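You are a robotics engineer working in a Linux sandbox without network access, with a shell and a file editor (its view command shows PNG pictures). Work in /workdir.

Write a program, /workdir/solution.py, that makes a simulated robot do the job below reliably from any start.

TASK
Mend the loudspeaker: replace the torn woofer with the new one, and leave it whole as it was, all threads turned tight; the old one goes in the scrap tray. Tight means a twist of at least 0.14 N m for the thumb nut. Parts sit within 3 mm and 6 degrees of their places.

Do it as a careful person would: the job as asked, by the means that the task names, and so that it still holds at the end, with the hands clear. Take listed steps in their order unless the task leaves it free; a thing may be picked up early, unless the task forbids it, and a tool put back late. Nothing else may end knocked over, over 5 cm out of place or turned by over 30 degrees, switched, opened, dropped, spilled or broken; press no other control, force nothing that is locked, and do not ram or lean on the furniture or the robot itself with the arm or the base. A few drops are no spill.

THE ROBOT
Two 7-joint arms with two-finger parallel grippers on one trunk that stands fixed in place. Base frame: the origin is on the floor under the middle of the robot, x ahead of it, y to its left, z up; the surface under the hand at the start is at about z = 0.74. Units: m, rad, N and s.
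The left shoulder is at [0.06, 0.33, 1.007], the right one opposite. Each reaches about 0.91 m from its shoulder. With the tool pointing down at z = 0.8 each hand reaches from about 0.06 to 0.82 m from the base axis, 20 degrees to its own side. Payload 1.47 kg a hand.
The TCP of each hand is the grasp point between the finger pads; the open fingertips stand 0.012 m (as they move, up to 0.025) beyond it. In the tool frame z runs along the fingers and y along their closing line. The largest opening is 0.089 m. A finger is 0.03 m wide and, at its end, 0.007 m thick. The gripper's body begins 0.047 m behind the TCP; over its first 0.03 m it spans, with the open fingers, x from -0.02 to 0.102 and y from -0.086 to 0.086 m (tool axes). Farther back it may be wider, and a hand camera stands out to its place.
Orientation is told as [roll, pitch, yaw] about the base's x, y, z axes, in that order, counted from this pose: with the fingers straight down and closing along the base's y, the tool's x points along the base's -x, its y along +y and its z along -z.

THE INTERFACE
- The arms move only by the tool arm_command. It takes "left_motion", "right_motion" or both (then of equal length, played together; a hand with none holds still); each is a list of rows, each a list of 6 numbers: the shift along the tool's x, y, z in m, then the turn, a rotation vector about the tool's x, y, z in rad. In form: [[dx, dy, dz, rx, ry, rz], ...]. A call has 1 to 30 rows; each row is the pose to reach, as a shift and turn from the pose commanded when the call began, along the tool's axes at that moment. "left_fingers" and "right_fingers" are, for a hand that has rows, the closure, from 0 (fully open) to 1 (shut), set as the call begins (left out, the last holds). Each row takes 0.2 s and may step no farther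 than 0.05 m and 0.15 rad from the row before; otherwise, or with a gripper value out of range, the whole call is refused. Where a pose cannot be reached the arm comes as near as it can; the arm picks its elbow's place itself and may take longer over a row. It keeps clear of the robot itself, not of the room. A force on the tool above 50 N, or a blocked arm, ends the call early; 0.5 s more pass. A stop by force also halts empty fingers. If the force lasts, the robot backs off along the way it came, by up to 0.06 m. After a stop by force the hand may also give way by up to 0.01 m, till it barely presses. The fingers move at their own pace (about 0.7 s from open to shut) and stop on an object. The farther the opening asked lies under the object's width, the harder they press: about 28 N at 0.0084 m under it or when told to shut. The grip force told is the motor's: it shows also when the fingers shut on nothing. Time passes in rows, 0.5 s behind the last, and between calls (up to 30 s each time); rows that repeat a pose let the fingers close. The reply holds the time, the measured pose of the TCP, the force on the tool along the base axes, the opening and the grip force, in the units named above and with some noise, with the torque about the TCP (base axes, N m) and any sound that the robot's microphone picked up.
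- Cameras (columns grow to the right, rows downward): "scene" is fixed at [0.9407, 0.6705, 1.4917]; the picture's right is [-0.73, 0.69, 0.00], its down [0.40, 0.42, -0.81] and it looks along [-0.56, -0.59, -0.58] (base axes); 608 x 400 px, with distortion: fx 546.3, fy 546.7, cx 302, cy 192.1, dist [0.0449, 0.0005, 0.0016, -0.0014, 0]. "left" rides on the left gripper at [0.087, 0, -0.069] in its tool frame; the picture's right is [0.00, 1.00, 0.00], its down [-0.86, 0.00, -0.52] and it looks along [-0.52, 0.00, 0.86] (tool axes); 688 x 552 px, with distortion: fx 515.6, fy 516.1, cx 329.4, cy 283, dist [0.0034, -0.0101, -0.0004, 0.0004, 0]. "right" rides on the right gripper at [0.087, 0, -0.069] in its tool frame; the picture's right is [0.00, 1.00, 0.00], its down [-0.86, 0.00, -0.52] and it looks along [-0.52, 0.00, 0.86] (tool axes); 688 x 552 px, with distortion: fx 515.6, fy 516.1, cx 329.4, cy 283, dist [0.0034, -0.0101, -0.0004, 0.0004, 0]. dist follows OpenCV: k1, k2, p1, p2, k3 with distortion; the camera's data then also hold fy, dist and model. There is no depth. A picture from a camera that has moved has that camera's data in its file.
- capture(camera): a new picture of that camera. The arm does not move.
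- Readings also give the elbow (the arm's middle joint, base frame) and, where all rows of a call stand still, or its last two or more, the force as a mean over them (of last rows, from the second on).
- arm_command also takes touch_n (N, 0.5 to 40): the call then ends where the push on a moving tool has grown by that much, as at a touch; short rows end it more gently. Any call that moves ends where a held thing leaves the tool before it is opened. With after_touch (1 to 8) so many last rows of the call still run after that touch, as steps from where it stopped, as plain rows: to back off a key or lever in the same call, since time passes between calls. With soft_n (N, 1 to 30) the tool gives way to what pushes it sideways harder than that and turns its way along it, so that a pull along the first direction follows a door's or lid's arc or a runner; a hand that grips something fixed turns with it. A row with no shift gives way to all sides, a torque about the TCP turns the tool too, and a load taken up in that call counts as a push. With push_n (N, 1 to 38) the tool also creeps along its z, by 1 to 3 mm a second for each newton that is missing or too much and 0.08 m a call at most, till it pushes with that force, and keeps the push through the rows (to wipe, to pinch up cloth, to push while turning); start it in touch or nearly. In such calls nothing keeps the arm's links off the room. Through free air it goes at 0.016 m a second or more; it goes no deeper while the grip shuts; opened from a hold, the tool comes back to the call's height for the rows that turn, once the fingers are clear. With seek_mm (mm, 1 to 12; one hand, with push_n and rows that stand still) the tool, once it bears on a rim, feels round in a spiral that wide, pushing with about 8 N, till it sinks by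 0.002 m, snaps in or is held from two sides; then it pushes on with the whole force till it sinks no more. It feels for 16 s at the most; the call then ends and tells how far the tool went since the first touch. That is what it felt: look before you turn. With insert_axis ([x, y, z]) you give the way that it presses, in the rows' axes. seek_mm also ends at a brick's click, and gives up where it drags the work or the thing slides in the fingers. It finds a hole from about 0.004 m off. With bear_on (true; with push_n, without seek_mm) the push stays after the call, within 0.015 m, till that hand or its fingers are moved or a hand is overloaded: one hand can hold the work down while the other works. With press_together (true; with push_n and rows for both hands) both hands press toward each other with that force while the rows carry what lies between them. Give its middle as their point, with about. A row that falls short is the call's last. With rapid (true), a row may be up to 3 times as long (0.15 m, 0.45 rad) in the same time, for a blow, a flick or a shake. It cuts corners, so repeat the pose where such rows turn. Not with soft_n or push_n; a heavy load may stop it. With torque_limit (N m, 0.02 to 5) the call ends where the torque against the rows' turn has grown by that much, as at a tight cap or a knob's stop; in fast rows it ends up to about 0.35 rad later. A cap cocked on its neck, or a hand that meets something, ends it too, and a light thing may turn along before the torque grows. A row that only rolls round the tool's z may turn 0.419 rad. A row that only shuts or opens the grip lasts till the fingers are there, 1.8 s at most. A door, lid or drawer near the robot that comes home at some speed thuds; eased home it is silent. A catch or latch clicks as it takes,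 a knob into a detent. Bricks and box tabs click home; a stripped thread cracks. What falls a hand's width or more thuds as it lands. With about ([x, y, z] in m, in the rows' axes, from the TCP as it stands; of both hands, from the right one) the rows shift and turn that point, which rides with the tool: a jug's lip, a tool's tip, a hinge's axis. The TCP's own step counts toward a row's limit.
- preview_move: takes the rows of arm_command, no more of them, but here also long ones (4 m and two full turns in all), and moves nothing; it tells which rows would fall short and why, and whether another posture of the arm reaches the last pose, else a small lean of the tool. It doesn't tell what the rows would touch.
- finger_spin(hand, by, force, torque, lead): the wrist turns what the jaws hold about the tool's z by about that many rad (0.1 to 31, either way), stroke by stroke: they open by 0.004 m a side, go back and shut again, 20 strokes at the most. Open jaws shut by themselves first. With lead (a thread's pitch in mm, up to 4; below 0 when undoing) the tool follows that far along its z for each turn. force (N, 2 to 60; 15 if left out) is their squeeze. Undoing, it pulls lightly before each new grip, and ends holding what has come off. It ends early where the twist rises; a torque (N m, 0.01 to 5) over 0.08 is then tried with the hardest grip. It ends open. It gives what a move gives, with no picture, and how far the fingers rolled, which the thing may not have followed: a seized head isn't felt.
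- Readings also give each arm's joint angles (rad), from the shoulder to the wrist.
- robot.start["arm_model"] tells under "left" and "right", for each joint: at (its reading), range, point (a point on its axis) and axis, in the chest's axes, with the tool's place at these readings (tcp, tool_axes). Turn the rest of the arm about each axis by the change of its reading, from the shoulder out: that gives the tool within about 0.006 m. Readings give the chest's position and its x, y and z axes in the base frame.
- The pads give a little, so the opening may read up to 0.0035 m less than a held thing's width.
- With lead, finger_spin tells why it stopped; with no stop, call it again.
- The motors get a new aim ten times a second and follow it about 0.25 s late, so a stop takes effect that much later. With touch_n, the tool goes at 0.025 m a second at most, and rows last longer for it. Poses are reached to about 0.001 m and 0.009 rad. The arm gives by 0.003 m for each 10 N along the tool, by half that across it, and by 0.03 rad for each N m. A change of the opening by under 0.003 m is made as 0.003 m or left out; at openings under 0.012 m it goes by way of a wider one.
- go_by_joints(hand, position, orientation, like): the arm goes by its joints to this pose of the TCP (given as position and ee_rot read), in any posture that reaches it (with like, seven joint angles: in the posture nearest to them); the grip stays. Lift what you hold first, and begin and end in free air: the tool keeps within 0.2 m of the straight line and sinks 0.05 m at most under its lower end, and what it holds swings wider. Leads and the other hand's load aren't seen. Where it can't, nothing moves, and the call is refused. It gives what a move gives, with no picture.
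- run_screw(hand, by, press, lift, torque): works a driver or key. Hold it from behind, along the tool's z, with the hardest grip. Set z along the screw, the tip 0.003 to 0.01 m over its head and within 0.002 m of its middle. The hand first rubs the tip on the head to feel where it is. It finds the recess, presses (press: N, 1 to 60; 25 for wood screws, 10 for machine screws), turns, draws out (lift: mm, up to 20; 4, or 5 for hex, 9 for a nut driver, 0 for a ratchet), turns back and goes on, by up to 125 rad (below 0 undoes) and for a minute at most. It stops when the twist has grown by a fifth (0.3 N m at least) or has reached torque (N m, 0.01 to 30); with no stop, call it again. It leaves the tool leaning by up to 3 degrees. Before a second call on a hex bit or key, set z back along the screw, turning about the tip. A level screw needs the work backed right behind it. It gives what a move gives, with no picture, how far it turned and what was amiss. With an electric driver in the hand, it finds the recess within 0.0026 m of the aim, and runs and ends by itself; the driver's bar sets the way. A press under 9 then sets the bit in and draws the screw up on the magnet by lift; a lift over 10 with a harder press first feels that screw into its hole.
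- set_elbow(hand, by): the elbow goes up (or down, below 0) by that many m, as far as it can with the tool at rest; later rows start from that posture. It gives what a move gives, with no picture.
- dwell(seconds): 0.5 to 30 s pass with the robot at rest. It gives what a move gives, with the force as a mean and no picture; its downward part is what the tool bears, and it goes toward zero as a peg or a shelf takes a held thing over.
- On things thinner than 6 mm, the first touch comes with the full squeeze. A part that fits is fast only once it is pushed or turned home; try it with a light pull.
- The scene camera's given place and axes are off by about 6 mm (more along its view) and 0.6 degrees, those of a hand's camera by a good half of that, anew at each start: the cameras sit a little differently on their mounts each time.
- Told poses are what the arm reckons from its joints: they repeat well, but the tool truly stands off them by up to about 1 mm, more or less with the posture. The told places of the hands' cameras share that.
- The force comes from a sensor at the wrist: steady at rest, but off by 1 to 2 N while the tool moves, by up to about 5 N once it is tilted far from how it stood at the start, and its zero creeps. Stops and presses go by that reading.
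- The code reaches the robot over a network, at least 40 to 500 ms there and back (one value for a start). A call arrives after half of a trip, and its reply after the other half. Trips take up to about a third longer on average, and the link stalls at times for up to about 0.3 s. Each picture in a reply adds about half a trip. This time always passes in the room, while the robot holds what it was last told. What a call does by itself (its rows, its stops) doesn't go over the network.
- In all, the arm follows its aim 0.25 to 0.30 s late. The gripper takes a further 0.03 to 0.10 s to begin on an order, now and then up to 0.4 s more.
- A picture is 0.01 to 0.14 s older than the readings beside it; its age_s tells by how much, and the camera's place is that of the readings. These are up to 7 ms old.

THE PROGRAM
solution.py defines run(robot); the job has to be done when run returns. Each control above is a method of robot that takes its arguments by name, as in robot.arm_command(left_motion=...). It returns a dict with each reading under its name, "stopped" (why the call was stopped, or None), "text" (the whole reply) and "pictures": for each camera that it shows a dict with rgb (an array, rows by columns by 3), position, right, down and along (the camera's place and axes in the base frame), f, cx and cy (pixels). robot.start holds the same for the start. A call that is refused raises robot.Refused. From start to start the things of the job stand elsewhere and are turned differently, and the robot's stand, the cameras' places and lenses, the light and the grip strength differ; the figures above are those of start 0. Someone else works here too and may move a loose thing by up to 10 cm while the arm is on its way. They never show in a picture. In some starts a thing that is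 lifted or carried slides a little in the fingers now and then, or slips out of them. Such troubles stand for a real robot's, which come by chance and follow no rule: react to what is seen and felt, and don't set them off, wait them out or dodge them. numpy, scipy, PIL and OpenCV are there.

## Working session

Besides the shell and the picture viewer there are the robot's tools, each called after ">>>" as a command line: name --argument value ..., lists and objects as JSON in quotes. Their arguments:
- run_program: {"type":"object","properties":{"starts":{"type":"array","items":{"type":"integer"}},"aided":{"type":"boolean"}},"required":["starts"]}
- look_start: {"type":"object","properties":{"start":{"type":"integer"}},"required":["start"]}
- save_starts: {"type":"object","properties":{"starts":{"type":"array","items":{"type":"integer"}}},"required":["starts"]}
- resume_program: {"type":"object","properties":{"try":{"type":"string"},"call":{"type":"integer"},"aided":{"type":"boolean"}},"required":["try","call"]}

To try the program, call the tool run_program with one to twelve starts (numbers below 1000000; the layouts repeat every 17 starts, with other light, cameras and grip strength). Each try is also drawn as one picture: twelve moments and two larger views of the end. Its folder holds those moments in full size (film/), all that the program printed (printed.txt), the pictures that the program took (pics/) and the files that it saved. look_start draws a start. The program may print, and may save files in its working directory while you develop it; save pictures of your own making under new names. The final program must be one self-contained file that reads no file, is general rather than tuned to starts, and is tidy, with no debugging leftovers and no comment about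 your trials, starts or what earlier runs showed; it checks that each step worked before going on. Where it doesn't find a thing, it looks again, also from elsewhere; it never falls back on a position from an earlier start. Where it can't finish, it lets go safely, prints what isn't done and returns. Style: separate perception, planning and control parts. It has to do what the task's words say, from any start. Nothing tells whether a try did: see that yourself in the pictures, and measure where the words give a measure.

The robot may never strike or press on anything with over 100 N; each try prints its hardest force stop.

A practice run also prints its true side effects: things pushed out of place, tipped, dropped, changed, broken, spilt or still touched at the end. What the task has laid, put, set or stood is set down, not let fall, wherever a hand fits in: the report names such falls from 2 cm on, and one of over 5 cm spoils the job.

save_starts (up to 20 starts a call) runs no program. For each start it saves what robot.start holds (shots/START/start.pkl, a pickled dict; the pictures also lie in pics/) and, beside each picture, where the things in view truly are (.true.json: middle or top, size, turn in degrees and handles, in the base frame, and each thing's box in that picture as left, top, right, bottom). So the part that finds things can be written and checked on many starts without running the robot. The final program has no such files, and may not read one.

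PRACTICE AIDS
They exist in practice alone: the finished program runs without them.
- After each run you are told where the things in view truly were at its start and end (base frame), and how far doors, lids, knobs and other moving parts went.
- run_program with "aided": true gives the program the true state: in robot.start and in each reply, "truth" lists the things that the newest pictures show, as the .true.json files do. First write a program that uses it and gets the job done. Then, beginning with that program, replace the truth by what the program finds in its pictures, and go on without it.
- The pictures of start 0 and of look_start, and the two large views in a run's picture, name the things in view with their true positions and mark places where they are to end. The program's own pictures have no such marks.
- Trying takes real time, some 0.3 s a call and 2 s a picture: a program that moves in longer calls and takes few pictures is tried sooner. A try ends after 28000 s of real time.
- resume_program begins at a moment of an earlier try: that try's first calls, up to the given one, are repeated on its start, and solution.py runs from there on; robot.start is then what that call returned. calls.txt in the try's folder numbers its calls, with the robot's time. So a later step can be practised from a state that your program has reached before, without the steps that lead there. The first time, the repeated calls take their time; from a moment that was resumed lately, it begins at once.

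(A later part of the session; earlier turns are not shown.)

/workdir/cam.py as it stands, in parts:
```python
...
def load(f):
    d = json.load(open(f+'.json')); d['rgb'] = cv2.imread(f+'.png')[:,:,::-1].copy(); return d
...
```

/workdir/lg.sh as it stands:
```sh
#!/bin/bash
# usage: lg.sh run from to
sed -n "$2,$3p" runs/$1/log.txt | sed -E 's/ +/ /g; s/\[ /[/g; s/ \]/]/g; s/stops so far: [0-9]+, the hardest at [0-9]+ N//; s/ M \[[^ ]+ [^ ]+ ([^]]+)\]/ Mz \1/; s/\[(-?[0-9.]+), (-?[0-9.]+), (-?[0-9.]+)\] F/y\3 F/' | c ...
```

```bash
cd /workdir; cat ex1.py | sed -n 1,200p; echo ------; cat ex2.py | sed -n 1,200p
```

```text
def run(robot):
    try: job(robot)
    except Exception: log(traceback.format_exc()); print('EXC')
def job(robot):
    L = Arm(robot,'left'); Rr = Arm(robot,'right')
    Rr.move([0.25,-0.45,1.1], rpy(0,0,0))
    L.joints([0.42,0.33,1.2], np.pi); L.snap('survey'); L.snap('scene','scene')
    L.go([0.42,0.33,1.2], 0.5); L.snap('survey')
    L.go([0.4,0.0,1.2], 0); L.snap('survey')
    def studs():
        t = T['speaker cabinet'][0]; a = np.radians(t['yaw'])
        c = np.array(t['centre'])*[1,1,0] - 0.042*U(a)
        return c, a, [c+0.062*U(a+k*2*np.pi/3) for k in range(3)]
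    def views(name, c, z, ws=(-2.1,0,2.1)):
        for w in ws:
            L.go([c[0],c[1],z], home_yaw(c)+w, 0.089); L.snap(name)
    c, a, S = studs(); log(c, a, S); tr('thumb nut')
    L.joints(c+1.05*Z, home_yaw(c)); L.snap('far')
    views('cal', c, 0.98, (-2.4,-0.8,0.8,2.4))
    L.go(c+0.94*Z, L.yaw, 0.0); L.grip(0); L.move(c+0.933*Z)
    L.move(c+0.92*Z, step=0.001, touch_n=2); L.call('dwell', seconds=0.5)
    L.move(c+0.96*Z, rpy(0,0,L.yaw))
    park = lambda k: studs()[0] + [0.085,0.085,0.135][k]*U(studs()[1]) + [0.0,0.052,-0.052][(k+1)%3 if k<2 else 1]*U(studs()[1]+np.pi/2)
    for k in range(3):
        n = min((np.array(t['centre']) for t in T['thumb nut']), key=lambda p: np.linalg.norm((p-studs()[2][k])[:2]))*[1,1,0]
        y0 = home_yaw(n)-2.85
        L.go(n+0.94*Z, y0, 0.028); L.settle(n+0.94*Z, y0); L.snap('abovenut')
        L.move(n+0.904*Z); f0 = L.f.copy()
        for i in range(10):
            L.grip(0.0)
            if i == 0 and k == 0:
                for j in range(4): L.roll(-0.08)
                L.roll(-5.38, -0.0019)
            else: L.roll(-5.7, -0.0019)
            if L.f[2]-f0[2] > -1.2 and i > 2: break
            L.grip(0.028)
            rows = [[0,0,-0.012,0,0,0]]+[[0,0,-0.012,0,0,5.7*(j+1)/14] for j in range(14)]+[[0,0,0.001+(0.0009 if i<3 else 0),0,0,5.7]]
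            L.cmd(rows, tag='back')
        log('strokes', i+1); L.snap('nutoff'); tr('thumb nut')
        L.move(L.cp+0.015*Z, step=0.005, touch_n=4); L.snap('nutheld'); tr('thumb nut')
        pk = park(k)
        L.go(pk+L.cp[2]*Z, L.yaw-0.5); L.snap('nutheld')
        L.move(pk+0.906*Z); L.move(pk+0.888*Z, step=0.001, touch_n=2)
        L.snap('nutdown'); tr('thumb nut'); L.grip(0.032); L.move(pk+0.94*Z, rpy(0,0,L.yaw)); L.snap('nutparked'); tr('thumb nut')
    c, a, S = studs()
    views('nonuts', c, 0.98)
    def free_spot():
        best = None
        for x in np.arange(0.36,0.72,0.02):
            for y in np.arange(-0.1,0.62,0.02):
                p = np.array([x,y,0]); t = T['speaker cabinet'][0]; d = p-np.array(t['centre'])*[1,1,0]; aa = np.radians(t['yaw'])
                dc = np.hypot(max(abs(d@U(aa))-0.125,0), max(abs(d@U(aa+np.pi/2))-0.078,0))
                do = min(np.linalg.norm((p-T[k][0]['centre'])[:2]) for k in ['new woofer','scrap tray'])-0.11
                rr = np.hypot(x-0.06,y-0.33)
                if 0.33 < rr < 0.68:
                    sc = min(dc-0.11, do-0.075, 0.02) - 0.01*np.linalg.norm(p-c)
                    if best is None or sc > best[0]: best = (sc, p)
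        log('spot', best); return best[1]
    def near_yaw(p, a, want=0):
        return min((a+np.pi+k*2*np.pi/3+np.pi for k in range(3)), key=lambda y: abs(wrap(y-home_yaw(p)-want)))
    def ear_yaw(p, a, want=0):
        return min((a+np.pi+k*2*np.pi/3 for k in range(3)), key=lambda y: abs(wrap(y-home_yaw(p)-want)))
    def pick(name, p, yaw, z):
        p = p*[1,1,0]
        L.go(p+max(z+0.05, L.cp[2])*Z, yaw, 0.034); L.move(p+(z+0.04)*Z); L.settle(p+(z+0.04)*Z, yaw); L.snap('above'+name)
        L.move(p+z*Z, step=0.01, touch_n=5); L.grip(0); L.snap('grip'+name)
        L.move(L.cp+0.02*Z, step=0.004); L.snap('lift'+name)
    def put(name, p, yaw, z):
        p = p*[1,1,0]
        L.go(p+L.cp[2]*Z, yaw); L.snap('carry'+name); L.move(p+(z+0.006)*Z); L.snap('low'+name)
        L.move(p+(z-0.006)*Z, step=0.001, touch_n=3); L.grip(0.034); L.move(p+(z+0.05)*Z, rpy(0,0,yaw)); L.snap('put'+name)
    gy = ear_yaw(c, a)
    pick('guard', c, gy, 0.9178); tr('wire guard'); L.move(c+0.96*Z)
    g = free_spot(); put('guard', g, gy, 0.9178-0.126); tr('wire guard')
    views('guardtable', g, 0.9, (0,)); L.move(g+0.98*Z)
    views('noguard', c, 0.98)
    pick('old', c, gy, 0.889); tr('torn woofer'); L.move(c+0.985*Z, step=0.01); L.snap('heldold')
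    t = np.array(T['scrap tray'][0]['centre'])*[1,1,0]
    d = t-[0.06,0.33,0]; t = t - d/np.linalg.norm(d)*max(0, np.linalg.norm(d)-0.69)
    put('old', t, home_yaw(t), 0.889-0.062); tr('torn woofer'); L.move(t+0.98*Z); L.snap('intray')
    L.go(c+0.98*Z, L.yaw)
    views('empty', c, 0.98); views('empty', c, 0.93, (0,)); L.move(c+0.98*Z)
    w = axis(T['new woofer'][0])*[1,1,0]
    L.go(w+0.98*Z, home_yaw(w)); L.snap('newfar'); views('new', w, 0.93); tr('new woofer')
    w = axis(T['new woofer'][0]); wa = np.radians(T['new woofer'][0]['yaw']); wy = ear_yaw(w, wa)
    pick('new', w, wy, 0.827); tr('new woofer'); L.move(w*[1,1,0]+0.985*Z); L.snap('heldnew')
    def fit_on(name, key, yaw, z):
        c, a, S = studs()
        L.go(c+L.cp[2]*Z, yaw); L.snap('over'+name); tr(key)
        L.move(c+(z+0.017)*Z, step=0.01, touch_n=4); L.settle(c+(z+0.017)*Z, yaw); L.snap('hover'+name); tr(key); tr('speaker cabinet')
        L.move(L.cp-0.02*Z, step=0.001, touch_n=4); L.snap('down'+name); tr(key)
        if L.p[2] > z+0.003:
            L.cmd([[0]*6]*3, tag='seek', push_n=8, seek_mm=3); L.snap('seek'+name); tr(key)
        L.grip(0.034); L.move(L.p+0.06*Z, rpy(0,0,yaw)); L.snap('put'+name); tr(key)
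    c, a, S = studs()
    fit_on('new', 'new woofer', wy+wrap(3*(a-wa))/3, 0.889)
    views('newin', c, 0.98, (-1.5,1.5))
    L.go(g+0.98*Z, gy); L.snap('guardfar')
    t = T['wire guard'][0]; ga = np.radians(t['yaw']); gy = ear_yaw(g, ga)
    pick('guard2', axis(t), gy, 0.9178-0.126); L.move(L.cp*[1,1,0]+0.965*Z)
    c, a, S = studs()
    fit_on('guard', 'wire guard', gy+wrap(3*(a-ga))/3, 0.9178)
    views('guardin', c, 0.98, (-1.5,1.5))
    for k in range(3):
        pk = park(k); L.go(pk+0.97*Z, home_yaw(pk)+2.5); L.snap('findnut')
        n = min((np.array(t['centre']) for t in T['thumb nut']), key=lambda p: np.linalg.norm((p-pk)[:2]))*[1,1,0]
        pick('nut', n, L.yaw, 0.898); L.move(n+0.935*Z)
        s = studs()[2][k]; y0 = home_yaw(s)+2.85
        L.go(s+0.935*Z, y0); L.move(s+0.916*Z); L.settle(s+0.916*Z, y0); L.snap('hovernut'); tr('thumb nut'); f0 = L.f.copy()
        L.move(L.cp-0.014*Z, step=0.001, touch_n=2); L.snap('nuton'); tr('thumb nut')
        L.move(L.cp-0.001*Z)
        L.roll(5.7, 0.0009); L.snap('nutturned'); tr('thumb nut')
        L.move(L.cp+0.0025*Z, step=0.001)
        if L.f[2]-f0[2] > -1.5:
            log('not engaged'); L.move(L.cp+0.005*Z); L.snap('notengaged'); return
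        L.move(L.cp-0.0015*Z)
        for i in range(9):
            L.grip(0.028)
            rows = [[0,0,-0.012,0,0,0]]+[[0,0,-0.012,0,0,-(L.q[6]+2.85+0.0)*0-TURN*(j+1)/14] for j in range(14)]+[[0,0,0,0,0,-TURN]]
            L.cmd(rows, tag='back'); L.grip(0)
            r = L.roll(5.7, 0.0009, step=0.41 if i<4 else 0.2, torque_limit=0.06)
            if r['stopped']: break
        L.snap('nutseated'); tr('thumb nut')
        for j in range([4,8,20][k]):
            L.roll(0.05)
            if k<2 and abs(L.m[2])>[0.2,0.3][k]: break
        L.grip(0.028); L.move(L.p*[1,1,0]+0.94*Z, rpy(0,0,L.yaw)); L.snap('nutdone'); tr('thumb nut')
    views('done', c, 0.98, (0,))
TURN = 5.7
------
def run(robot):
    try: job(robot)
    except Exception: log(traceback.format_exc()); print('EXC')
def job(robot):
    L = Arm(robot,'left'); Rr = Arm(robot,'right')
    mode = {0.4323:'fine',0.3403:'fast',0.3455:'spin',0.3588:'offset',0.3482:'offset2',0.3558:'drag',0.4028:'medium'}[robot.start['left_position'][0]]
    log(mode)
    Rr.move([0.25,-0.45,1.1], rpy(0,0,0))
    L.joints([0.42,0.33,1.2], np.pi); L.snap('survey'); L.snap('scene','scene')
    def studs():
        N = np.array([t['centre'] for t in T['thumb nut']])*[1,1,0]
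        return N.mean(0), N
    c, N = studs()
    def span(n, c):
        w = np.linspace(-2.85,2.85,115); a = np.arctan2(*(c-n)[1::-1])
        ok = w[np.abs(np.cos(home_yaw(n)+w-a))>0.6]
        return home_yaw(n)+ok[0], ok[-1]-ok[0]
    if mode == 'drag':
        for r in (0.68,0.69,0.70,0.71,0.72):
            p = np.array([0.06+r,0.33,0.905]); d = L.cR.T@(p-L.cp)
            log(r, robot.preview_move(left_motion=[[float(v) for v in d]+[0,0,0]])['text'])
        d = (c-[0.06,0.33,0]); d /= np.linalg.norm(d); y = home_yaw(c)+np.pi/2
        L.joints(c+0.96*Z, y); L.grip(0.034); L.snap('a'); L.move(c+0.9178*Z, step=0.01); L.grip(0)
        for i in range(4): L.move(L.cp-0.01*d, step=0.003); 
        L.snap('b'); tr('speaker cabinet')
        L.move(L.cp+0.003*d); L.grip(0.034); L.move(L.cp+0.05*Z); L.snap('c'); tr('speaker cabinet')
        c, N = studs(); n = N[np.argmax(N[:,0])]
    else:
        n = N[np.argmin(np.abs(np.linalg.norm(N-[0.06,0.33,0],axis=1)-0.5))]
    y0, S = span(n, c); log(n, y0, S)
    L.joints(n+0.96*Z, home_yaw(n)); L.go(n+0.94*Z, y0, 0.029); L.settle(n+0.94*Z, y0); L.move(L.cp*[1,1,0]+0.9045*Z)
    def back(a, dz):
        k = int(np.ceil(abs(a)/0.41))
        L.cmd([[0]*6]*2+[[0,0,-0.017,0,0,0]]+[[0,0,-0.017,0,0,a*(j+1)/k] for j in range(k)]+[[0,0,-0.017,0,0,a],[0,0,dz,0,0,a],[0,0,dz,0,0,a]], 0.029, tag='back')
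    def stroke(a, pull):
        k = int(np.ceil(abs(a)/0.41)); dz = a/2/np.pi*0.001
        L.grip(0)
        L.cmd([[0,0,dz*(j+1)/k,0,0,a*(j+1)/k] for j in range(k)]+([[0,0,dz-pull,0,0,a]]*3 if pull else []), tag='stroke')
        return -(dz-pull)
    if mode in ('fine','fast','spin','medium','drag'):
        L.grip(0)
        if mode == 'fine':
            for j in range(10): L.roll(-0.04)
            L.roll(-2.6, -0.0004)
        else: L.roll(-3.0, -0.0004)
        L.snap('loose'); tr('thumb nut')
        if mode == 'drag':
            L.roll(3.0-S, -0.0004); back(S, 0.0008); stroke(-S, 0.0025)
        if mode == 'fine':
            L.roll(2.2, 0.0004)
            for j in range(40): L.roll(0.05)
        if mode in ('fast', 'medium'):
            L.grip(0.029); L.roll(3.0-S); L.grip(0)
            L.roll(S, 0.0005, step=0.41 if mode=='fast' else 0.19, torque_limit=0.08); L.snap('x'); tr('thumb nut')
            L.roll(0.6, step=0.03, torque_limit=0.1); L.call('dwell', seconds=0.5); L.snap('x'); tr('thumb nut')
            L.roll(0.6, step=0.03, torque_limit=0.1); L.call('dwell', seconds=0.5)
        if mode == 'spin':
            L.grip(0.029)
            L.call('finger_spin', hand='left', by=6, lead=1.0, force=30, torque=0.2); L.snap('x'); tr('thumb nut')
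            L.grip(0); L.roll(0.6, step=0.03, torque_limit=0.2); L.call('dwell', seconds=0.5)
        L.snap('end'); tr('thumb nut')
        return
    f0 = L.f.copy()
    for i in range(11):
        dz = stroke(-S, 0.0025)
        if L.f[2]-f0[2] > -1.8: break
        back(S, dz)
    L.move(L.cp+0.006*Z); L.snap('off'); tr('thumb nut')
    base = L.cp*[1,1,0]; top = L.cp[2]
    for off in ([0.001,0.002,0.003,0.004] if mode=='offset' else [-0.0015,-0.0025,-0.0035]):
        log('OFFSET', off)
        p = base + off*U(L.yaw + (0 if mode=='offset' else np.pi/2))
        L.move(p+top*Z); L.settle(p+top*Z, 0); L.move(L.cp-0.014*Z, step=0.001, touch_n=2); L.move(L.cp-0.001*Z, hold=2); L.snap('on'); tr('thumb nut')
        L.roll(3.0, 0.0005); L.snap('on'); tr('thumb nut')
        L.move(L.cp+0.0035*Z, hold=2); L.move(L.cp-0.0025*Z)
        L.roll(-3.5, -0.0008); L.move(L.cp+0.006*Z, step=0.002, touch_n=4); L.snap('off'); tr('thumb nut'); L.roll(0.5)
```

```bash
cd /workdir; python3 - <<'E'
import pickle,json,glob
import numpy as np
np.set_printoptions(precision=3,suppress=True)
s=pickle.load(open('shots/0/start.pkl','rb'))
print(s.keys()); print(s['text'][:1800]); print({k:(v if k!='rgb' else v.shape) for k,v in s['pictures']['left'].items()})
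for i in range(17):
    f=glob.glob(f'shots/{i}/pics/*scene.true.json')[0]
    t=json.load(open(f))
    if i==0: print(json.dumps(t)[:3000])
E
```

```text
dict_keys(['stopped', 'text', 'clock', 'left_position', 'left_ee_rot', 'left_contact_force', 'left_moment', 'left_grip_width', 'left_grip_force', 'left_joint angles', 'left_elbow', 'right_position', 'right_ee_rot', 'right_contact_force', 'right_moment', 'right_grip_width', 'right_grip_force', 'right_joint angles', 'right_elbow', 'chest position', 'chest axes', 'pictures', 'arm_model'])
clock: 0.0
left_position: [0.4323, 0.2377, 1.0534]
left_ee_rot: [0.0, 0.0, 0.002]
left_contact_force: [0.0, 0.0, 0.0]
left_moment: [0.0, 0.0, 0.0]
left_grip_width: 0.0888
left_grip_force: 0.1
left_joint angles: [1.979, -1.189, -0.946, 2.025, -0.92, 1.902, -2.04]
left_elbow: [0.202, 0.5518, 1.1449]
right_position: [0.3844, -0.0762, 1.1487]
right_ee_rot: [-0.002, 0.0, 0.0]
right_contact_force: [0.0, 0.0, 0.0]
right_moment: [0.0, 0.0, 0.0]
right_grip_width: 0.0888
right_grip_force: 0.0
right_joint angles: [0.663, -0.188, 0.002, 1.721, -0.002, 1.609, -2.477]
right_elbow: [0.0571, -0.332, 1.3049]
chest position: [-0.0002, -0.0001, 1.007]
chest axes: [[1.0, 0.0004, 0.0], [-0.0004, 1.0, 0.0], [0.0, 0.0, 1.0]]
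{'position': array([0.346, 0.237, 1.122]), 'right': array([-0.002,  1.   , -0.   ]), 'down': array([0.856, 0.002, 0.517]), 'along': array([ 0.517,  0.001, -0.856]), 'f': 515.6, 'cx': 329.4, 'cy': 283.0, 'fy': 516.1, 'dist': array([ 0.003, -0.01 , -0.   ,  0.   ,  0.   ]), 'model': 'radial', 'age_s': 0.015, 'rgb': (552, 688, 3)}
{"time_s": 0.0, "things": [{"name": "speaker cabinet", "centre": [0.627, 0.128, 0.807], "size": [0.25, 0.155, 0.135], "yaw": -78.0, "tilt": 0, "foot_top_z": [0.74, 0.875], "box": [116, 240, 302, 402]}, {"name": "new woofer", "centre": [0.425, 0.396, 0.781], "size": [0.128, 0.126, 0.075], "yaw": -119.0, "tilt": 0, "foot_top_z": [0.744, 0.819], "box": [386, 315, 473, 395]}, {"name": "wire guard", "centre": [0.62, 0.162, 0.884], "size": [0.128, 0.126, 0.037], "yaw": -78.0, "tilt": 0, "foot_top_z": [0.866, 0.903], "box": [192, 274, 273, 342]}, {"name": "thumb nut", "centre": [0.632, 0.108, 0.877], "size": [0.022, 0.022, 0.018], "yaw": -78.0, "tilt": 0, "foot_top_z": [0.868, 0.886], "box": [191, 273, 205, 289]}, {"name": "thumb nut", "centre": [0.664, 0.211, 0.877], "size": [0.022, 0.022, 0.018], "yaw": -78.0, "tilt": 0, "foot_top_z": [0.868, 0.886], "box": [213, 321, 229, 340]}, {"name": "thumb nut", "centre": [0.559, 0.188, 0.877], "size": [0.022, 0.022, 0.018], "yaw": -78.0, "tilt": 0, "foot_top_z": [0.868, 0.886], "box": [260, 277, 274, 293]}, {"name": "torn woofer", "centre": [0.62, 0.162, 0.843], "size": [0.128, 0.126, 0.075], "yaw": -78.0, "tilt": 0, "foot_top_z": [0.806, 0.881], "box": [191, 280, 273, 343]}, {"name": "scrap tray", "top": [0.516, -0.178, 0.744], "size": [0.17, 0.17], "yaw": -69.0}, {"name": "blue spares tray", "centre": [0.429, 0.402, 0.746], "size": [0.17, 0.17, 0.012], "yaw": -119.0, "tilt": 0, "foot_top_z": [0.74, 0.752], "box":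 [353, 322, 493, 402]}, {"name": "scrap tray", "centre": [0.516, -0.178, 0.752], "size": [0.18, 0.18, 0.025], "yaw": -69.0, "tilt": 0, "foot_top_z": [0.74, 0.765], "box": [110, 191, 229, 261]}]}
```

View /workdir/start0/pics/000_scene.png

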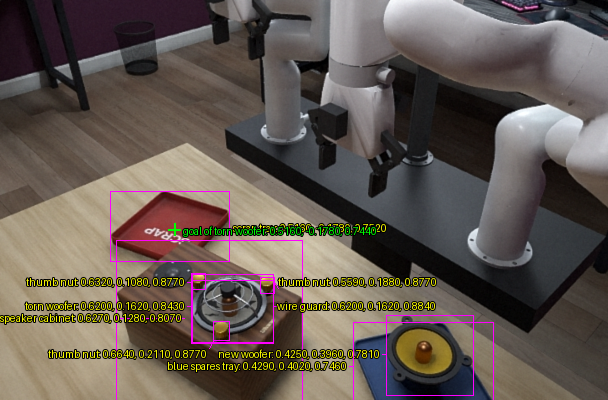

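```bash
cd /workdir; python3 - <<'E'
import pickle,json,glob
import numpy as np
np.set_printoptions(precision=3,suppress=True)
for i in range(17):
    T={}
    for f in glob.glob(f'shots/{i}/pics/*.true.json'):
        for t in json.load(open(f))['things']:
            if 'centre' in t: T[t['name']]=t
    g=lambda n:(T[n]['centre'][:2],T[n]['yaw']) if n in T else None
    t=T['speaker cabinet']; a=np.radians(t['yaw']); c=np.array(t['centre'][:2])-0.042*np.array([np.cos(a),np.sin(a)])
    d=lambda p:round(float(np.hypot(p[0]-.06,p[1]-.33)),3)
    dr=lambda p:round(float(np.hypot(p[0]-.06,p[1]+.33)),3)
    print(i,'axis',c,t['yaw'],d(c),'| new',g('new woofer'),d(T['new woofer']['centre']),'| scrap',g('scrap tray'),d(T['scrap tray']['centre']),dr(T['scrap tray']['centre']), set(T)-{'speaker cabinet','new woofer','scrap tray','wire guard','thumb nut','torn woofer','blue spares tray'})
E
grep -h "seek" runs/006_start*/log.txt | cut -c1-600 | head -5; grep -h "left the tool" runs/006_start*/log.txt | cut -c1-500 | head; grep -h "finger_spin" runs/007_start*/log.txt | cut -c1-700; grep -h "out of reach" runs/00*_start*/log.txt | cut -c1-600 | head -3
```

```text
0 axis [0.618 0.169] -78.0 0.581 | new ([0.425, 0.396], -119.0) 0.371 | scrap ([0.516, -0.178], -69.0) 0.683 0.481 set()
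1 axis [0.518 0.092] -127.0 0.517 | new ([0.429, 0.358], -93.0) 0.37 | scrap ([0.413, -0.266], -78.0) 0.693 0.359 set()
2 axis [0.536 0.224] -103.0 0.488 | new ([0.572, 0.431], -90.0) 0.522 | scrap ([0.542, -0.094], -79.0) 0.642 0.537 set()
seek t 470.1 p [0.6126 0.1661 0.8875] [-0.007, 0.0, -2.346] F [-0.62 -0.06  2.69] M [0.17 0.04 0.17] w 0.0236 27.6 q7 0.86  ['the left tool went since the first touch: [-0.001, 0.0002, -0.0009]']
  snap 64 seeknew
seek t 512.7 p [0.6138 0.1699 0.9165] [0.002, 0.014, 1.808] F [-0.53 -0.19  5.99] M [ 0.01 -0.03  0.  ] w 0.0228 27.9 q7 -1.168 stopped in row 3 (left hand): it sank and bears again, or is held from two sides; the commanded pose is now the measured one ['the left tool went since the first touch: [-0.0007, 0.003, -0.0091]']
  snap 75 seekguard
seek t 506.5 p [ 0.5294 -0.082   0.9783] [0.047, 0.056, -3.053] F [0.1  0.33 3.76] M [-0.11  0.13  0.02] w 0.0235 28.2 q7 0.705  ['the left tool went since the first touch: [-0.0006, 0.0023, 0.0001]', 'stops so far: 3, the hardest at 69 N']
move [0.58 0.12 0.96] t 366.1 p [ 0.5105 -0.0723  0.9605] [0.01, -0.002, -2.756] F [0.3 0.3 0.2] M [-0.04  0.03  0.01] w 0.0 23.2 q7 1.665 stopped in row 1 (left hand): the held thing left the tool; the commanded pose is now the measured one 
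move [ 0.5077 -0.0811  0.985 ] t 410.6 p [ 0.5081 -0.0806  0.9692] [0.014, 0.005, -2.8] F [0.5 0.3 0. ] M [-0.04  0.05  0.  ] w 0.0 22.7 q7 1.613 stopped in row 5 (left hand): the held thing left the tool; the commanded pose is now the measured one ['left hand out of reach, approached as far as the arm can: row 5 (row 5: joint 1 at its end (1 is at the shoulder); short by 0.007 m and 0.0 rad)']
move [ 0.5211 -0.0816  0.965 ] t 541.1 p [ 0.5218 -0.0828  0.9675] [0.011, 0.004, -3.096] F [-0.3  0.9  0.3] M [-0.14 -0.06  0.01] w 0.0 21.5 q7 0.677 stopped in row 1 (left hand): the held thing left the tool; the commanded pose is now the measured one ['stops so far: 7, the hardest at 69 N']
move [0.4425 0.0638 0.9236] t 123.1 p [0.4424 0.0646 0.9237] [0.0, 0.002, -1.484] F [-0.3 -0.1  0.5] M [ 0.02 -0.05 -0.01] w 0.0 22.3 q7 2.274 stopped in row 4 (left hand): the held thing left the tool; the commanded pose is now the measured one 
move [0.3565 0.3478 0.847 ] t 429.4 p [0.3583 0.3476 0.8459] [0.005, -0.002, -2.833] F [ 0.6  0.  -0.2] M [0.01 0.07 0.01] w 0.0 22.7 q7 0.963 stopped in row 6 (left hand): the held thing left the tool; the commanded pose is now the measured one 
move [0.62 0.28 0.96] t 348.0 p [0.6688 0.1687 0.9609] [-0.005, 0.002, 2.065] F [-0.3 -0.2  0.3] M [ 0.04 -0.03  0.  ] w 0.0 22.4 q7 -0.817 stopped in row 3 (left hand): the held thing left the tool; the commanded pose is now the measured one 
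move [0.7063 0.0841 0.985 ] t 388.3 p [0.7048 0.0848 0.9772] [-0.007, 0.01, 2.105] F [ 0.4 -0.3  0.2] M [0.03 0.07 0.01] w 0.0 22.1 q7 -0.67 stopped in row 5 (left hand): the held thing left the tool; the commanded pose is now the measured one ['left hand out of reach, approached as far as the arm can: row 5 (row 5: the arm is stretched; short by 0.009 m and 0.0 rad)']
move [0.7096 0.0945 0.965 ] t 518.5 p [0.7101 0.0951 0.9641] [0.003, -0.009, -2.271] F [ 0.4 -0.1  0.1] M [0.04 0.05 0.02] w 0.0 19.8 q7 1.173 stopped in row 3 (left hand): the held thing left the tool; the commanded pose is now the measured one ['heard: thud', 'stops so far: 7, the hardest at 67 N']
move [0.6115 0.2019 0.9199] t 396.7 p [0.611  0.203  0.9079] [0.0, -0.002, -3.038] F [-0.6 -0.3  0.3] M [ 0.05 -0.1  -0.02] w 0.0 22.7 q7 0.12 stopped in row 3 (left hand): the held thing left the tool; the commanded pose is now the measured one 
move [0.6061 0.0598 0.9592] t 564.3 p [0.6049 0.0591 0.9486] [0.004, -0.012, -1.017] F [-0.6 -0.1  0. ] M [ 0.03 -0.07 -0.02] w 0.0 20.7 q7 2.368 stopped in row 4 (left hand): the held thing left the tool; the commanded pose is now the measured one ['stops so far: 2, the hardest at 75 N']
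finger_spin t 42.1 p [0.5221 0.1639 0.9042] [-0.002, -0.002, 1.215] F [0.17 0.23 0.2 ] M [-0.03  0.01 -0.01] w 0.0315 0.0 q7 -1.553 the twist at the wrist rose to the torque asked for ['fingers rolled: 2.409', 'strokes: 3']
move [ 0.5077 -0.0811  0.98  ] t 340.3 p [ 0.5048 -0.0773  0.9756] [0.002, 0.002, 0.337] F [0.3 0.4 0.5] M [-0.05  0.03  0.  ] w 0.0889 0.0 q7 -1.538  ['left hand out of reach, approached as far as the arm can: row 3 (row 3: joint 1 at its end (1 is at the shoulder); short by 0.007 m and 0.035 rad)']
move [ 0.5077 -0.0811  0.98  ] t 344.2 p [ 0.5062 -0.0771  0.9777] [0.002, 0.009, 2.203] F [0.  0.4 0.4] M [-0.06 -0.01  0.01] w 0.0889 0.1 q7 0.314  ['left hand out of reach, approached as far as the arm can: row 2 (row 2: joint 1 at its end (1 is at the shoulder); short by 0.003 m and 0.087 rad)']
move [ 0.5077 -0.0811  0.98  ] t 348.0 p [ 0.508  -0.0757  0.9783] [0.005, -0.003, -1.998] F [-0.1  0.3  0.1] M [-0.04 -0.02  0.02] w 0.0889 0.0 q7 2.398  ['left hand out of reach, approached as far as the arm can: row 2 (row 2: joint 1 at its end (1 is at the shoulder); short by 0.003 m and 0.105 rad)']Traceback (most recent call last):
  File "<stdin>", line 13, in <module>
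KeyError: 'scrap tray'
```

```bash
cd /workdir; ./lg.sh 006_start0 1 140 200
```

```text
move [0.25 -0.45 1.1] t 3.1 p [0.2493 -0.4502 1.0988] y0.0 F [-0.1 0.1 0.5] Mz 0.01 w 0.0888 0.0 q7 -2.793 ["right joints allow a turn about the tool's z of: [6.283, -1.222]"]
go_by_joints t 6.3 p [0.4198 0.3302 1.1998] y3.14 F [0. -0.1 0.] Mz -0.01 w 0.0888 0.0 q7 -0.002 
 snap 1 survey
 snap 2 scene
roll 2.34 t 8.7 p [0.4199 0.3302 1.1998] y0.796 F [-0.2 -0.2 0.] Mz -0.01 w 0.0888 0.1 q7 -2.264 
move [0.42 0.33 1.2] t 9.9 p [0.42 0.3298 1.1997] y0.497 F [-0.2 -0.2 0.1] Mz -0.01 w 0.0888 0.1 q7 -2.548 
 snap 3 survey
move [0.4 0. 1.2] t 12.7 p [0.3996 0.0003 1.2003] y-0.002 F [-0.1 0.1 -0.1] Mz -0.01 w 0.0888 0.0 q7 -2.365 
 snap 4 survey
[0.6183 0.1691 0.] -1.361356816555577 [array([0.6312, 0.1084, 0.]), array([0.6643, 0.2106, 0.]), array([0.5593, 0.1882, 0.])]
 true thumb nut [([0.632, 0.108, 0.877], -78.0, 0), ([0.664, 0.211, 0.877], -78.0, 0), ([0.559, 0.188, 0.877], -78.0, 0)]
go_by_joints t 16.4 p [0.6179 0.1696 1.05] y2.859 F [0. -0.2 -0.1] Mz -0.02 w 0.0888 0.1 q7 -0.005 
 snap 5 far
roll 2.10 t 18.7 p [0.618 0.1695 1.0496] y0.761 F [0.1 -0.2 -0.1] Mz -0.01 w 0.0888 0.0 q7 -2.042 
move [0.6183 0.1691 0.98] t 19.9 p [0.6177 0.1691 0.9807] y0.457 F [-0.2 -0.1 0.3] Mz -0.01 w 0.0888 0.1 q7 -2.328 
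 snap 6 cal
roll -1.30 t 21.6 p [0.6183 0.1694 0.9803] y1.763 F [0.2 -0.3 0.] Mz -0.01 w 0.0888 0.0 q7 -1.066 
move [0.6183 0.1691 0.98] t 22.9 p [0.6181 0.1691 0.9801] y2.06 F [0.3 -0.3 0.] Mz -0.01 w 0.0888 0.0 q7 -0.78 
 snap 7 cal
roll -1.30 t 24.7 p [0.6179 0.1693 0.9799] y-2.918 F [0.3 -0.2 0.1] Mz -0.02 w 0.0888 0.1 q7 0.485 
move [0.6183 0.1691 0.98] t 26.0 p [0.6187 0.1689 0.9801] y-2.623 F [0.1 -0.1 0.] Mz -0.01 w 0.0888 0.0 q7 0.773 
 snap 8 cal
roll -1.30 t 27.7 p [0.6182 0.1696 0.9803] y-1.32 F [0.2 0.1 -0.2] Mz -0.02 w 0.0888 0.0 q7 2.037 
move [0.6183 0.1691 0.98] t 28.9 p [0.6184 0.1693 0.9804] y-1.023 F [0.1 0. 0.1] Mz -0.02 w 0.0888 0.0 q7 2.325 
 snap 9 cal
move [0.6183 0.1691 0.94] t 30.3 p [0.6182 0.1688 0.9402] y-1.023 F [0.2 0. 0.3] Mz -0.01 w 0.0 21.9 q7 2.316 
grip t 31.1 p [0.6181 0.1687 0.94] y-1.024 F [0.15 -0.14 -0.06] Mz -0.01 w 0.0 22.7 q7 2.316 
move [0.6183 0.1691 0.933] t 32.0 p [0.6183 0.1689 0.9331] y-1.024 F [0.1 0. 0.1] Mz 0. w 0.0 22.6 q7 2.314 
move [0.6183 0.1691 0.92] t 34.4 p [0.6183 0.1687 0.9274] y-1.024 F [-0.2 -0.1 0.5] Mz 0. w 0.0 22.3 q7 2.314 stopped in row 9 (left hand): the force on the tool changed by as much as was asked; the c
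dwell t 35.6 p [0.6184 0.1687 0.9274] y-1.024 F [-0.07 -0.16 0.24] Mz 0.01 w 0.0 22.9 q7 2.314 
move [0.6183 0.1691 0.96] t 36.5 p [0.6176 0.1692 0.9594] y-1.023 F [-0.3 -0.2 -0.1] Mz -0.01 w 0.0 22.7 q7 2.321 
roll 5.04 t 39.7 p [0.6181 0.1686 0.9598] y0.222 F [0.1 -0.2 -0.1] Mz -0.02 w 0.0 22.3 q7 -2.529 
move [0.632 0.108 0.94] t 41.0 p [0.6321 0.1088 0.9404] y-0.077 F [0.4 0.2 0.3] Mz -0.01 w 0.028 0.0 q7 -2.705 
move [0.6319 0.1074 0.9397] t 41.9 p [0.6316 0.1081 0.9402] y-0.075 F [0.2 -0.3 0.1] Mz -0.01 w 0.028 0.0 q7 -2.702 
 snap 10 abovenut
move [0.632 0.108 0.904] t 43.0 p [0.6321 0.1081 0.905] y-0.075 F [0.9 -0.5 1.3] Mz -0.04 w 0.028 0.1 q7 -2.69 
grip t 44.1 p [0.632 0.1079 0.9046] y-0.075 F [-0.07 -0.46 2.3] Mz -0.02 w 0.0208 27.6 q7 -2.688 
roll -0.08 t 44.9 p [0.632 0.1079 0.9046] y0.002 F [-0.3 0.1 2.5] Mz -0.07 w 0.0208 27.7 q7 -2.616 
roll -0.08 t 45.8 p [0.632 0.1079 0.9046] y0.084 F [-0.5 -0.5 2.7] Mz -0.06 w 0.0208 28.0 q7 -2.539 
roll -0.08 t 46.7 p [0.632 0.1079 0.9046] y0.162 F [-0.6 -0.2 2.8] Mz -0.05 w 0.0208 28.3 q7 -2.466 
roll -0.08 t 47.6 p [0.632 0.1079 0.9046] y0.237 F [-0.5 0. 2.7] Mz -0.05 w 0.0208 27.8 q7 -2.395 
roll -5.38 t 51.0 p [0.6319 0.1079 0.9055] y-0.661 F [0. -0.4 0.4] Mz 0.02 w 0.0208 27.8 q7 2.67 
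grip t 52.1 p [0.6318 0.1079 0.9054] y-0.661 F [0.01 -0.19 0.09] Mz -0.01 w 0.0284 0.0 q7 2.672 
back t 56.0 p [0.632 0.1079 0.9051] y-0.077 F [0.6 -0.8 1.4] Mz -0.03 w 0.0284 0.0 q7 -2.698 
grip t 57.3 p [0.6319 0.1079 0.9046] y-0.075 F [0.18 -0.24 1.83] Mz -0.03 w 0.0208 27.7 q7 -2.697 
roll -5.70 t 60.7 p [0.632 0.1079 0.9055] y-0.656 F [0.9 -0.8 -0.2] Mz -0.03 w 0.0208 27.2 q7 2.67 
grip t 61.8 p [0.6321 0.1082 0.9055] y-0.66 F [0.1 -0.26 0.28] Mz -0.02 w 0.0284 0.1 q7 2.667 
back t 65.7 p [0.6319 0.1082 0.905] y-0.08 F [0.1 -0.3 1.6] Mz -0.02 w 0.0284 0.1 q7 -2.714 
grip t 66.7 p [0.6318 0.1082 0.9047] y-0.078 F [0. -0.17 2.12] Mz 0.01 w 0.0216 27.5 q7 -2.714 
roll -5.70 t 70.2 p [0.6318 0.1082 0.9057] y-0.66 F [-0.6 0.4 0.6] Mz -0.04 w 0.0208 27.7 q7 2.653 
grip t 71.3 p [0.6318 0.1082 0.9056] y-0.66 F [0. -0.22 0.32] Mz -0.02 w 0.0276 0.0 q7 2.655 
back t 75.2 p [0.6325 0.1086 0.905] y-0.079 F [0.5 0.1 2.] Mz -0.03 w 0.0276 0.4 q7 -2.723 
grip t 76.3 p [0.6323 0.1083 0.9047] y-0.077 F [1.12 -0.27 2.16] Mz -0.02 w 0.0216 27.7 q7 -2.721 
roll -5.70 t 79.8 p [0.6323 0.1079 0.9058] y-0.654 F [0.1 -2.4 -0.6] Mz 0. w 0.0216 27.9 q7 2.649 
grip t 80.9 p [0.632 0.1084 0.9057] y-0.661 F [-0.1 -0.38 -0.02] Mz -0.01 w 0.0284 0.1 q7 2.642 
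back t 84.8 p [0.6322 0.1083 0.9052] y-0.082 F [0.7 0. 1.1] Mz -0.03 w 0.0284 0.2 q7 -2.73 
grip t 85.8 p [0.6319 0.1082 0.9049] y-0.082 F [0.06 -0.08 0.45] Mz -0.03 w 0.0208 29.0 q7 -2.731 
roll -5.70 t 90.2 p [0.6317 0.1082 0.9056] y-0.662 F [0.5 -0.5 -2.7] Mz 0. w 0.0208 28.4 q7 2.627 
grip t 92.1 p [0.6317 0.1082 0.9065] y-0.662 F [-0.07 -0.05 -0.67] Mz -0.01 w 0.0276 0.0 q7 2.627 
back t 96.0 p [0.6318 0.1081 0.9061] y-0.081 F [0. 0.1 0.4] Mz -0.01 w 0.0276 0.1 q7 -2.733 
grip t 97.0 p [0.6315 0.1083 0.9055] y-0.081 F [-0.04 -0.08 0.02] Mz 0. w 0.0208 27.8 q7 -2.733 
roll -5.70 t 101.3 p [0.6318 0.1085 0.9064] y-0.661 F [0.9 -0.6 -2.5] Mz 0. w 0.0208 27.9 q7 2.625 
grip t 103.7 p [0.6319 0.1084 0.9083] y-0.661 F [0.09 -0.08 -0.5] Mz 0. w 0.028 0.1 q7 2.627 
back t 107.6 p [0.6322 0.1083 0.9071] y-0.082 F [0.1 -0.1 0.] Mz -0.01 w 0.028 0.0 q7 -2.751 
grip t 108.7 p [0.632 0.1082 0.9068] y-0.08 F [-0.03 -0.5 -0.02] Mz 0. w 0.0216 27.9 q7 -2.751 
roll -5.70 t 112.2 p [0.6317 0.1083 0.9082] y-0.656 F [-0.1 0.1 -0.2] Mz -0.02 w 0.0216 28.0 q7 2.623 
grip t 113.4 p [0.6318 0.1087 0.9084] y-0.658 F [0.1 -0.02 -0.17] Mz -0.01 w 0.0284 0.1 q7 2.618 
back t 117.3 p [0.6319 0.1082 0.9076] y-0.079 F [0.1 0. 0.3] Mz 0. w 0.0284 0.1 q7 -2.754 
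grip t 118.4 p [0.6318 0.1082 0.9075] y-0.077 F [0. -0.02 0.23] Mz 0. w 0.0212 28.1 q7 -2.754 
roll -5.70 t 122.0 p [0.6324 0.1085 0.9098] y-0.663 F [-0.1 -0.1 -0.2] Mz -0.01 w 0.0212 27.6 q7 2.602 
grip t 123.1 p [0.6324 0.1085 0.9096] y-0.66 F [-0.04 -0.03 -0.03] Mz -0.01 w 0.0284 0.2 q7 2.604 
back t 126.9 p [0.6318 0.1081 0.9093] y-0.08 F [0.2 0.2 0.1] Mz -0.01 w 0.0284 0.0 q7 -2.766 
grip t 128.0 p [0.6316 0.1083 0.9088] y-0.079 F [0.06 0.16 0.14] Mz -0.01 w 0.0208 28.0 q7 -2.765 
roll -5.70 t 131.5 p [0.6321 0.1085 0.9111] y-0.663 F [-0.2 -0.1 0.1] Mz -0.01 w 0.0208 27.7 q7 2.595 
grip t 132.6 p [0.6322 0.1083 0.9104] y-0.66 F [0.04 0.02 0.06] Mz 0. w 0.0276 0.1 q7 2.597 
back t 136.4 p [0.6321 0.1085 0.9101] y-0.08 F [0.5 0.1 -0.4] Mz 0. w 0.0276 0.0 q7 -2.772 
grip t 137.5 p [0.6316 0.1085 0.9095] y-0.078 F [-0.01 -0.25 0.33] Mz -0.02 w 0.0208 27.7 q7 -2.77 
roll -5.70 t 141.0 p [0.6323 0.1087 0.9117] y-0.661 F [-1.4 -0.9 1.9] Mz -0.02 w 0.0208 27.9 q7 2.594 
strokes 10
 snap 11 nutoff
 true thumb nut [([0.632, 0.109, 0.885], -45.0, 0), ([0.664, 0.212, 0.877], -77.0, 0), ([0.559, 0.188, 0.877], -77.0, 0)]
move [0.632 0.108 0.9263] t 142.7 p [0.6314 0.1085 0.9266] y-0.665 F [0. 0.1 -0.2] Mz -0.01 w 0.0208 27.8 q7 2.599 
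 snap 12 nutheld
 true thumb nut [([0.632, 0.108, 0.9], -46.0, 0), ([0.664, 0.212, 0.877], -77.0, 0), ([0.559, 0.188, 0.877], -77.0, 0)]
move [0.6868 0.0968 0.9263] t 144.6 p [0.6862 0.0966 0.9264] y-1.159 F [0. -0.3 -0.5] Mz -0.01 w 0.0208 27.8 q7 2.15 
 snap 13 nutheld
move [0.6868 0.0968 0.906] t 145.8 p [0.6868 0.0973 0.9059] y-1.157 F [0.3 0.1 -0.4] Mz -0.01 w 0.0208 27.4 q7 2.143 
move [0.6868 0.0968 0.888] t 148.7 p [0.6868 0.0973 0.8978] y-1.157 F [0.4 0.1 0.7] Mz -0.01 w 0.0208 27.8 q7 2.142 stopped in row 11 (left hand): the force on the tool changed by as much as was asked
 snap 14 nutdown
 true thumb nut [([0.687, 0.097, 0.871], -74.0, 0), ([0.664, 0.212, 0.877], -77.0, 0), ([0.559, 0.188, 0.877], -77.0, 0)]
grip t 150.0 p [0.6868 0.0973 0.8976] y-1.157 F [0.09 0.13 0.39] Mz -0.01 w 0.0316 0.1 q7 2.142 
move [0.6868 0.0968 0.94] t 151.1 p [0.6866 0.0965 0.9405] y-1.157 F [0.4 0.2 -0.1] Mz -0.01 w 0.0316 0.1 q7 2.166 
 snap 15 nutparked
 true thumb nut [([0.687, 0.097, 0.871], -74.0, 0), ([0.664, 0.212, 0.877], -77.0, 0), ([0.559, 0.188, 0.877], -77.0, 0)]
roll 4.73 t 154.4 p [0.6869 0.0965 0.9401] y0.393 F [-0.1 0.3 0.1] Mz 0. w 0.0316 0.1 q7 -2.323 
move [0.664 0.212 0.94] t 156.5 p [0.6652 0.2114 0.9409] y0.098 F [0.5 0.2 0.6] Mz -0.01 w 0.0276 0.1 q7 -2.761 
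move [0.663 0.2125 0.9393] t 158.1 p [0.6638 0.2128 0.9396] y0.098 F [0.2 0.1 0.3] Mz 0.01 w 0.0276 0.0 q7 -2.763 
move [0.6632 0.2118 0.9396] t 159.0 p [0.6637 0.2111 0.9398] y0.098 F [0.3 0.4 0.3] Mz 0. w 0.0276 0.0 q7 -2.761 
move [0.6634 0.2126 0.9398] t 159.9 p [0.6638 0.2123 0.9397] y0.098 F [-0.2 0. 0.] Mz 0. w 0.0276 0.1 q7 -2.763 
 snap 16 abovenut
move [0.664 0.212 0.904] t 161.2 p [0.664 0.2115 0.9039] y0.098 F [0.1 0.1 -0.1] Mz -0.02 w 0.0276 0.1 q7 -2.752 
grip t 162.2 p [0.6642 0.2111 0.9045] y0.098 F [-0.74 -0.35 0.15] Mz 0.03 w 0.0208 28.0 q7 -2.752 
roll -5.70 t 165.7 p [0.6641 0.2117 0.9054] y-0.487 F [-2.1 -1.3 0.4] Mz -0.03 w 0.0208 27.7 q7 2.595 
grip t 166.8 p [0.6649 0.2125 0.9064] y-0.485 F [-0.29 -0.3 -0.42] Mz -0.01 w 0.0276 0.0 q7 2.594 
back t 170.7 p [0.6648 0.2121 0.9042] y0.091 F [0.2 0.1 0.] Mz 0. w 0.0276 0.0 q7 -2.78 
grip t 171.8 p [0.6644 0.2116 0.9044] y0.091 F [0.22 -0.91 0.24] Mz -0.04 w 0.0208 27.6 q7 -2.78 
roll -5.70 t 175.2 p [0.6642 0.2117 0.9054] y-0.489 F [0.5 -0.3 0.] Mz 0.01 w 0.0208 28.4 q7 2.576 
grip t 176.3 p [0.6644 0.2115 0.9064] y-0.49 F [0.16 0.08 -0.52] Mz -0.01 w 0.0276 0.0 q7 2.576 
back t 180.2 p [0.6645 0.2118 0.9047] y0.096 F [-0.2 0.2 0.] Mz -0.01 w 0.0276 0.2 q7 -2.779 
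grip t 181.2 p [0.6645 0.2113 0.9042] y0.096 F [0.46 -0.6 0.11] Mz -0.01 w 0.0208 28.0 q7 -2.779 
roll -5.70 t 184.7 p [0.6645 0.2114 0.9051] y-0.49 F [-0.1 0. -0.8] Mz 0.02 w 0.0208 27.5 q7 2.573 
grip t 185.8 p [0.6645 0.2122 0.9067] y-0.489 F [-0.02 0.19 -0.74] Mz -0.01 w 0.0276 0.0 q7 2.573 
back t 189.7 p [0.6648 0.2121 0.905] y0.093 F [0.1 0. 0.2] Mz -0.01 w 0.0276 0.1 q7 -2.784 
grip t 190.7 p [0.6645 0.2117 0.9047] y0.093 F [0.5 -0.8 0.21] Mz -0.01 w 0.0216 27.9 q7 -2.784 
roll -5.70 t 194.2 p [0.6643 0.2116 0.9055] y-0.49 F [-0.4 -0.2 -2.5] Mz 0. w 0.0216 27.9 q7 2.56 
grip t 195.3 p [0.6645 0.2118 0.9065] y-0.49 F [-0.02 0.03 -0.56] Mz 0. w 0.0284 0.0 q7 2.56 
back t 199.1 p [0.665 0.2122 0.9064] y0.096 F [0. 0.1 0.4] Mz -0.01 w 0.0284 0.1 q7 -2.786 
grip t 200.2 p [0.6648 0.2112 0.9059] y0.096 F [0.52 -0.94 1.02] Mz -0.02 w 0.0216 26.9 q7 -2.786 
roll -5.70 t 203.7 p [0.6646 0.2115 0.9067] y-0.483 F [1.7 -2.3 -2.7] Mz -0.04 w 0.0212 27.5 q7 2.552 
grip t 205.2 p [0.6647 0.2116 0.9068] y-0.48 F [-0.07 -0.25 -0.08] Mz -0.02 w 0.0284 0.1 q7 2.555 
back t 209.1 p [0.6646 0.2115 0.9071] y0.093 F [0. 0.3 0.5] Mz -0.01 w 0.0284 0.0 q7 -2.801 
grip t 210.2 p [0.6644 0.2114 0.9067] y0.095 F [0.3 -0.3 0.32] Mz -0.01 w 0.0208 27.6 q7 -2.801 
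roll -5.70 t 213.8 p [0.6643 0.2114 0.9074] y-0.489 F [0.6 0.8 -2.8] Mz -0.03 w 0.0208 28.0 q7 2.553 
grip t 214.9 p [0.6645 0.2114 0.9088] y-0.489 F [-0.05 0.07 -0.7] Mz -0.01 w 0.0276 0.1 q7 2.553 
back t 218.8 p [0.6648 0.2119 0.9074] y0.091 F [0.4 0. 0.3] Mz -0.01 w 0.0276 0.0 q7 -2.8 
grip t 219.9 p [0.6648 0.2114 0.9072] y0.091 F [0.37 -0.64 0.13] Mz -0.01 w 0.0208 28.0 q7 -2.798 
roll -5.70 t 223.4 p [0.6648 0.2117 0.9094] y-0.485 F [0.7 0.3 0.1] Mz 0. w 0.0208 28.1 q7 2.552 
strokes 7
 snap 17 nutoff
 true thumb nut [([0.687, 0.097, 0.871], -74.0, 0), ([0.665, 0.212, 0.884], 47.0, 2), ([0.559, 0.188, 0.877], -77.0, 0)]
move [0.664 0.212 0.9236] t 225.1 p [0.6645 0.2119 0.9245] y-0.489 F [0.1 0.2 -0.3] Mz -0.02 w 0.0208 28.1 q7 2.555 
 snap 18 nutheld
 true thumb nut [([0.687, 0.097, 0.871], -74.0, 0), ([0.664, 0.212, 0.899], 46.0, 2), ([0.559, 0.188, 0.877], -77.0, 0)]
move [0.587 0.0744 0.9236] t 226.8 p [0.5866 0.0749 0.9231] y-0.984 F [-0.3 0.5 0.1] Mz -0.01 w 0.0208 27.8 q7 2.354 
 snap 19 nutheld
move [0.587 0.0744 0.906] t 227.9 p [0.5872 0.0745 0.9064] y-0.988 F [-0.2 0.1 -0.2] Mz -0.01 w 0.0208 27.7 q7 2.34 
move [0.587 0.0744 0.888] t 231.2 p [0.5874 0.0746 0.8955] y-0.988 F [0.3 0.1 0.5] Mz -0.01 w 0.0208 27.8 q7 2.335 stopped in row 13 (left hand): the force on the tool changed by as much as was asked;
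 snap 20 nutdown
 true thumb nut [([0.674, 0.095, 0.871], -70.0, 0), ([0.587, 0.075, 0.871], 17.0, 1), ([0.554, 0.184, 0.877], -71.0, 0)]
grip t 232.5 p [0.5874 0.0746 0.8955] y-0.988 F [0.18 0.15 0.23] Mz -0.01 w 0.032 0.0 q7 2.335 
```

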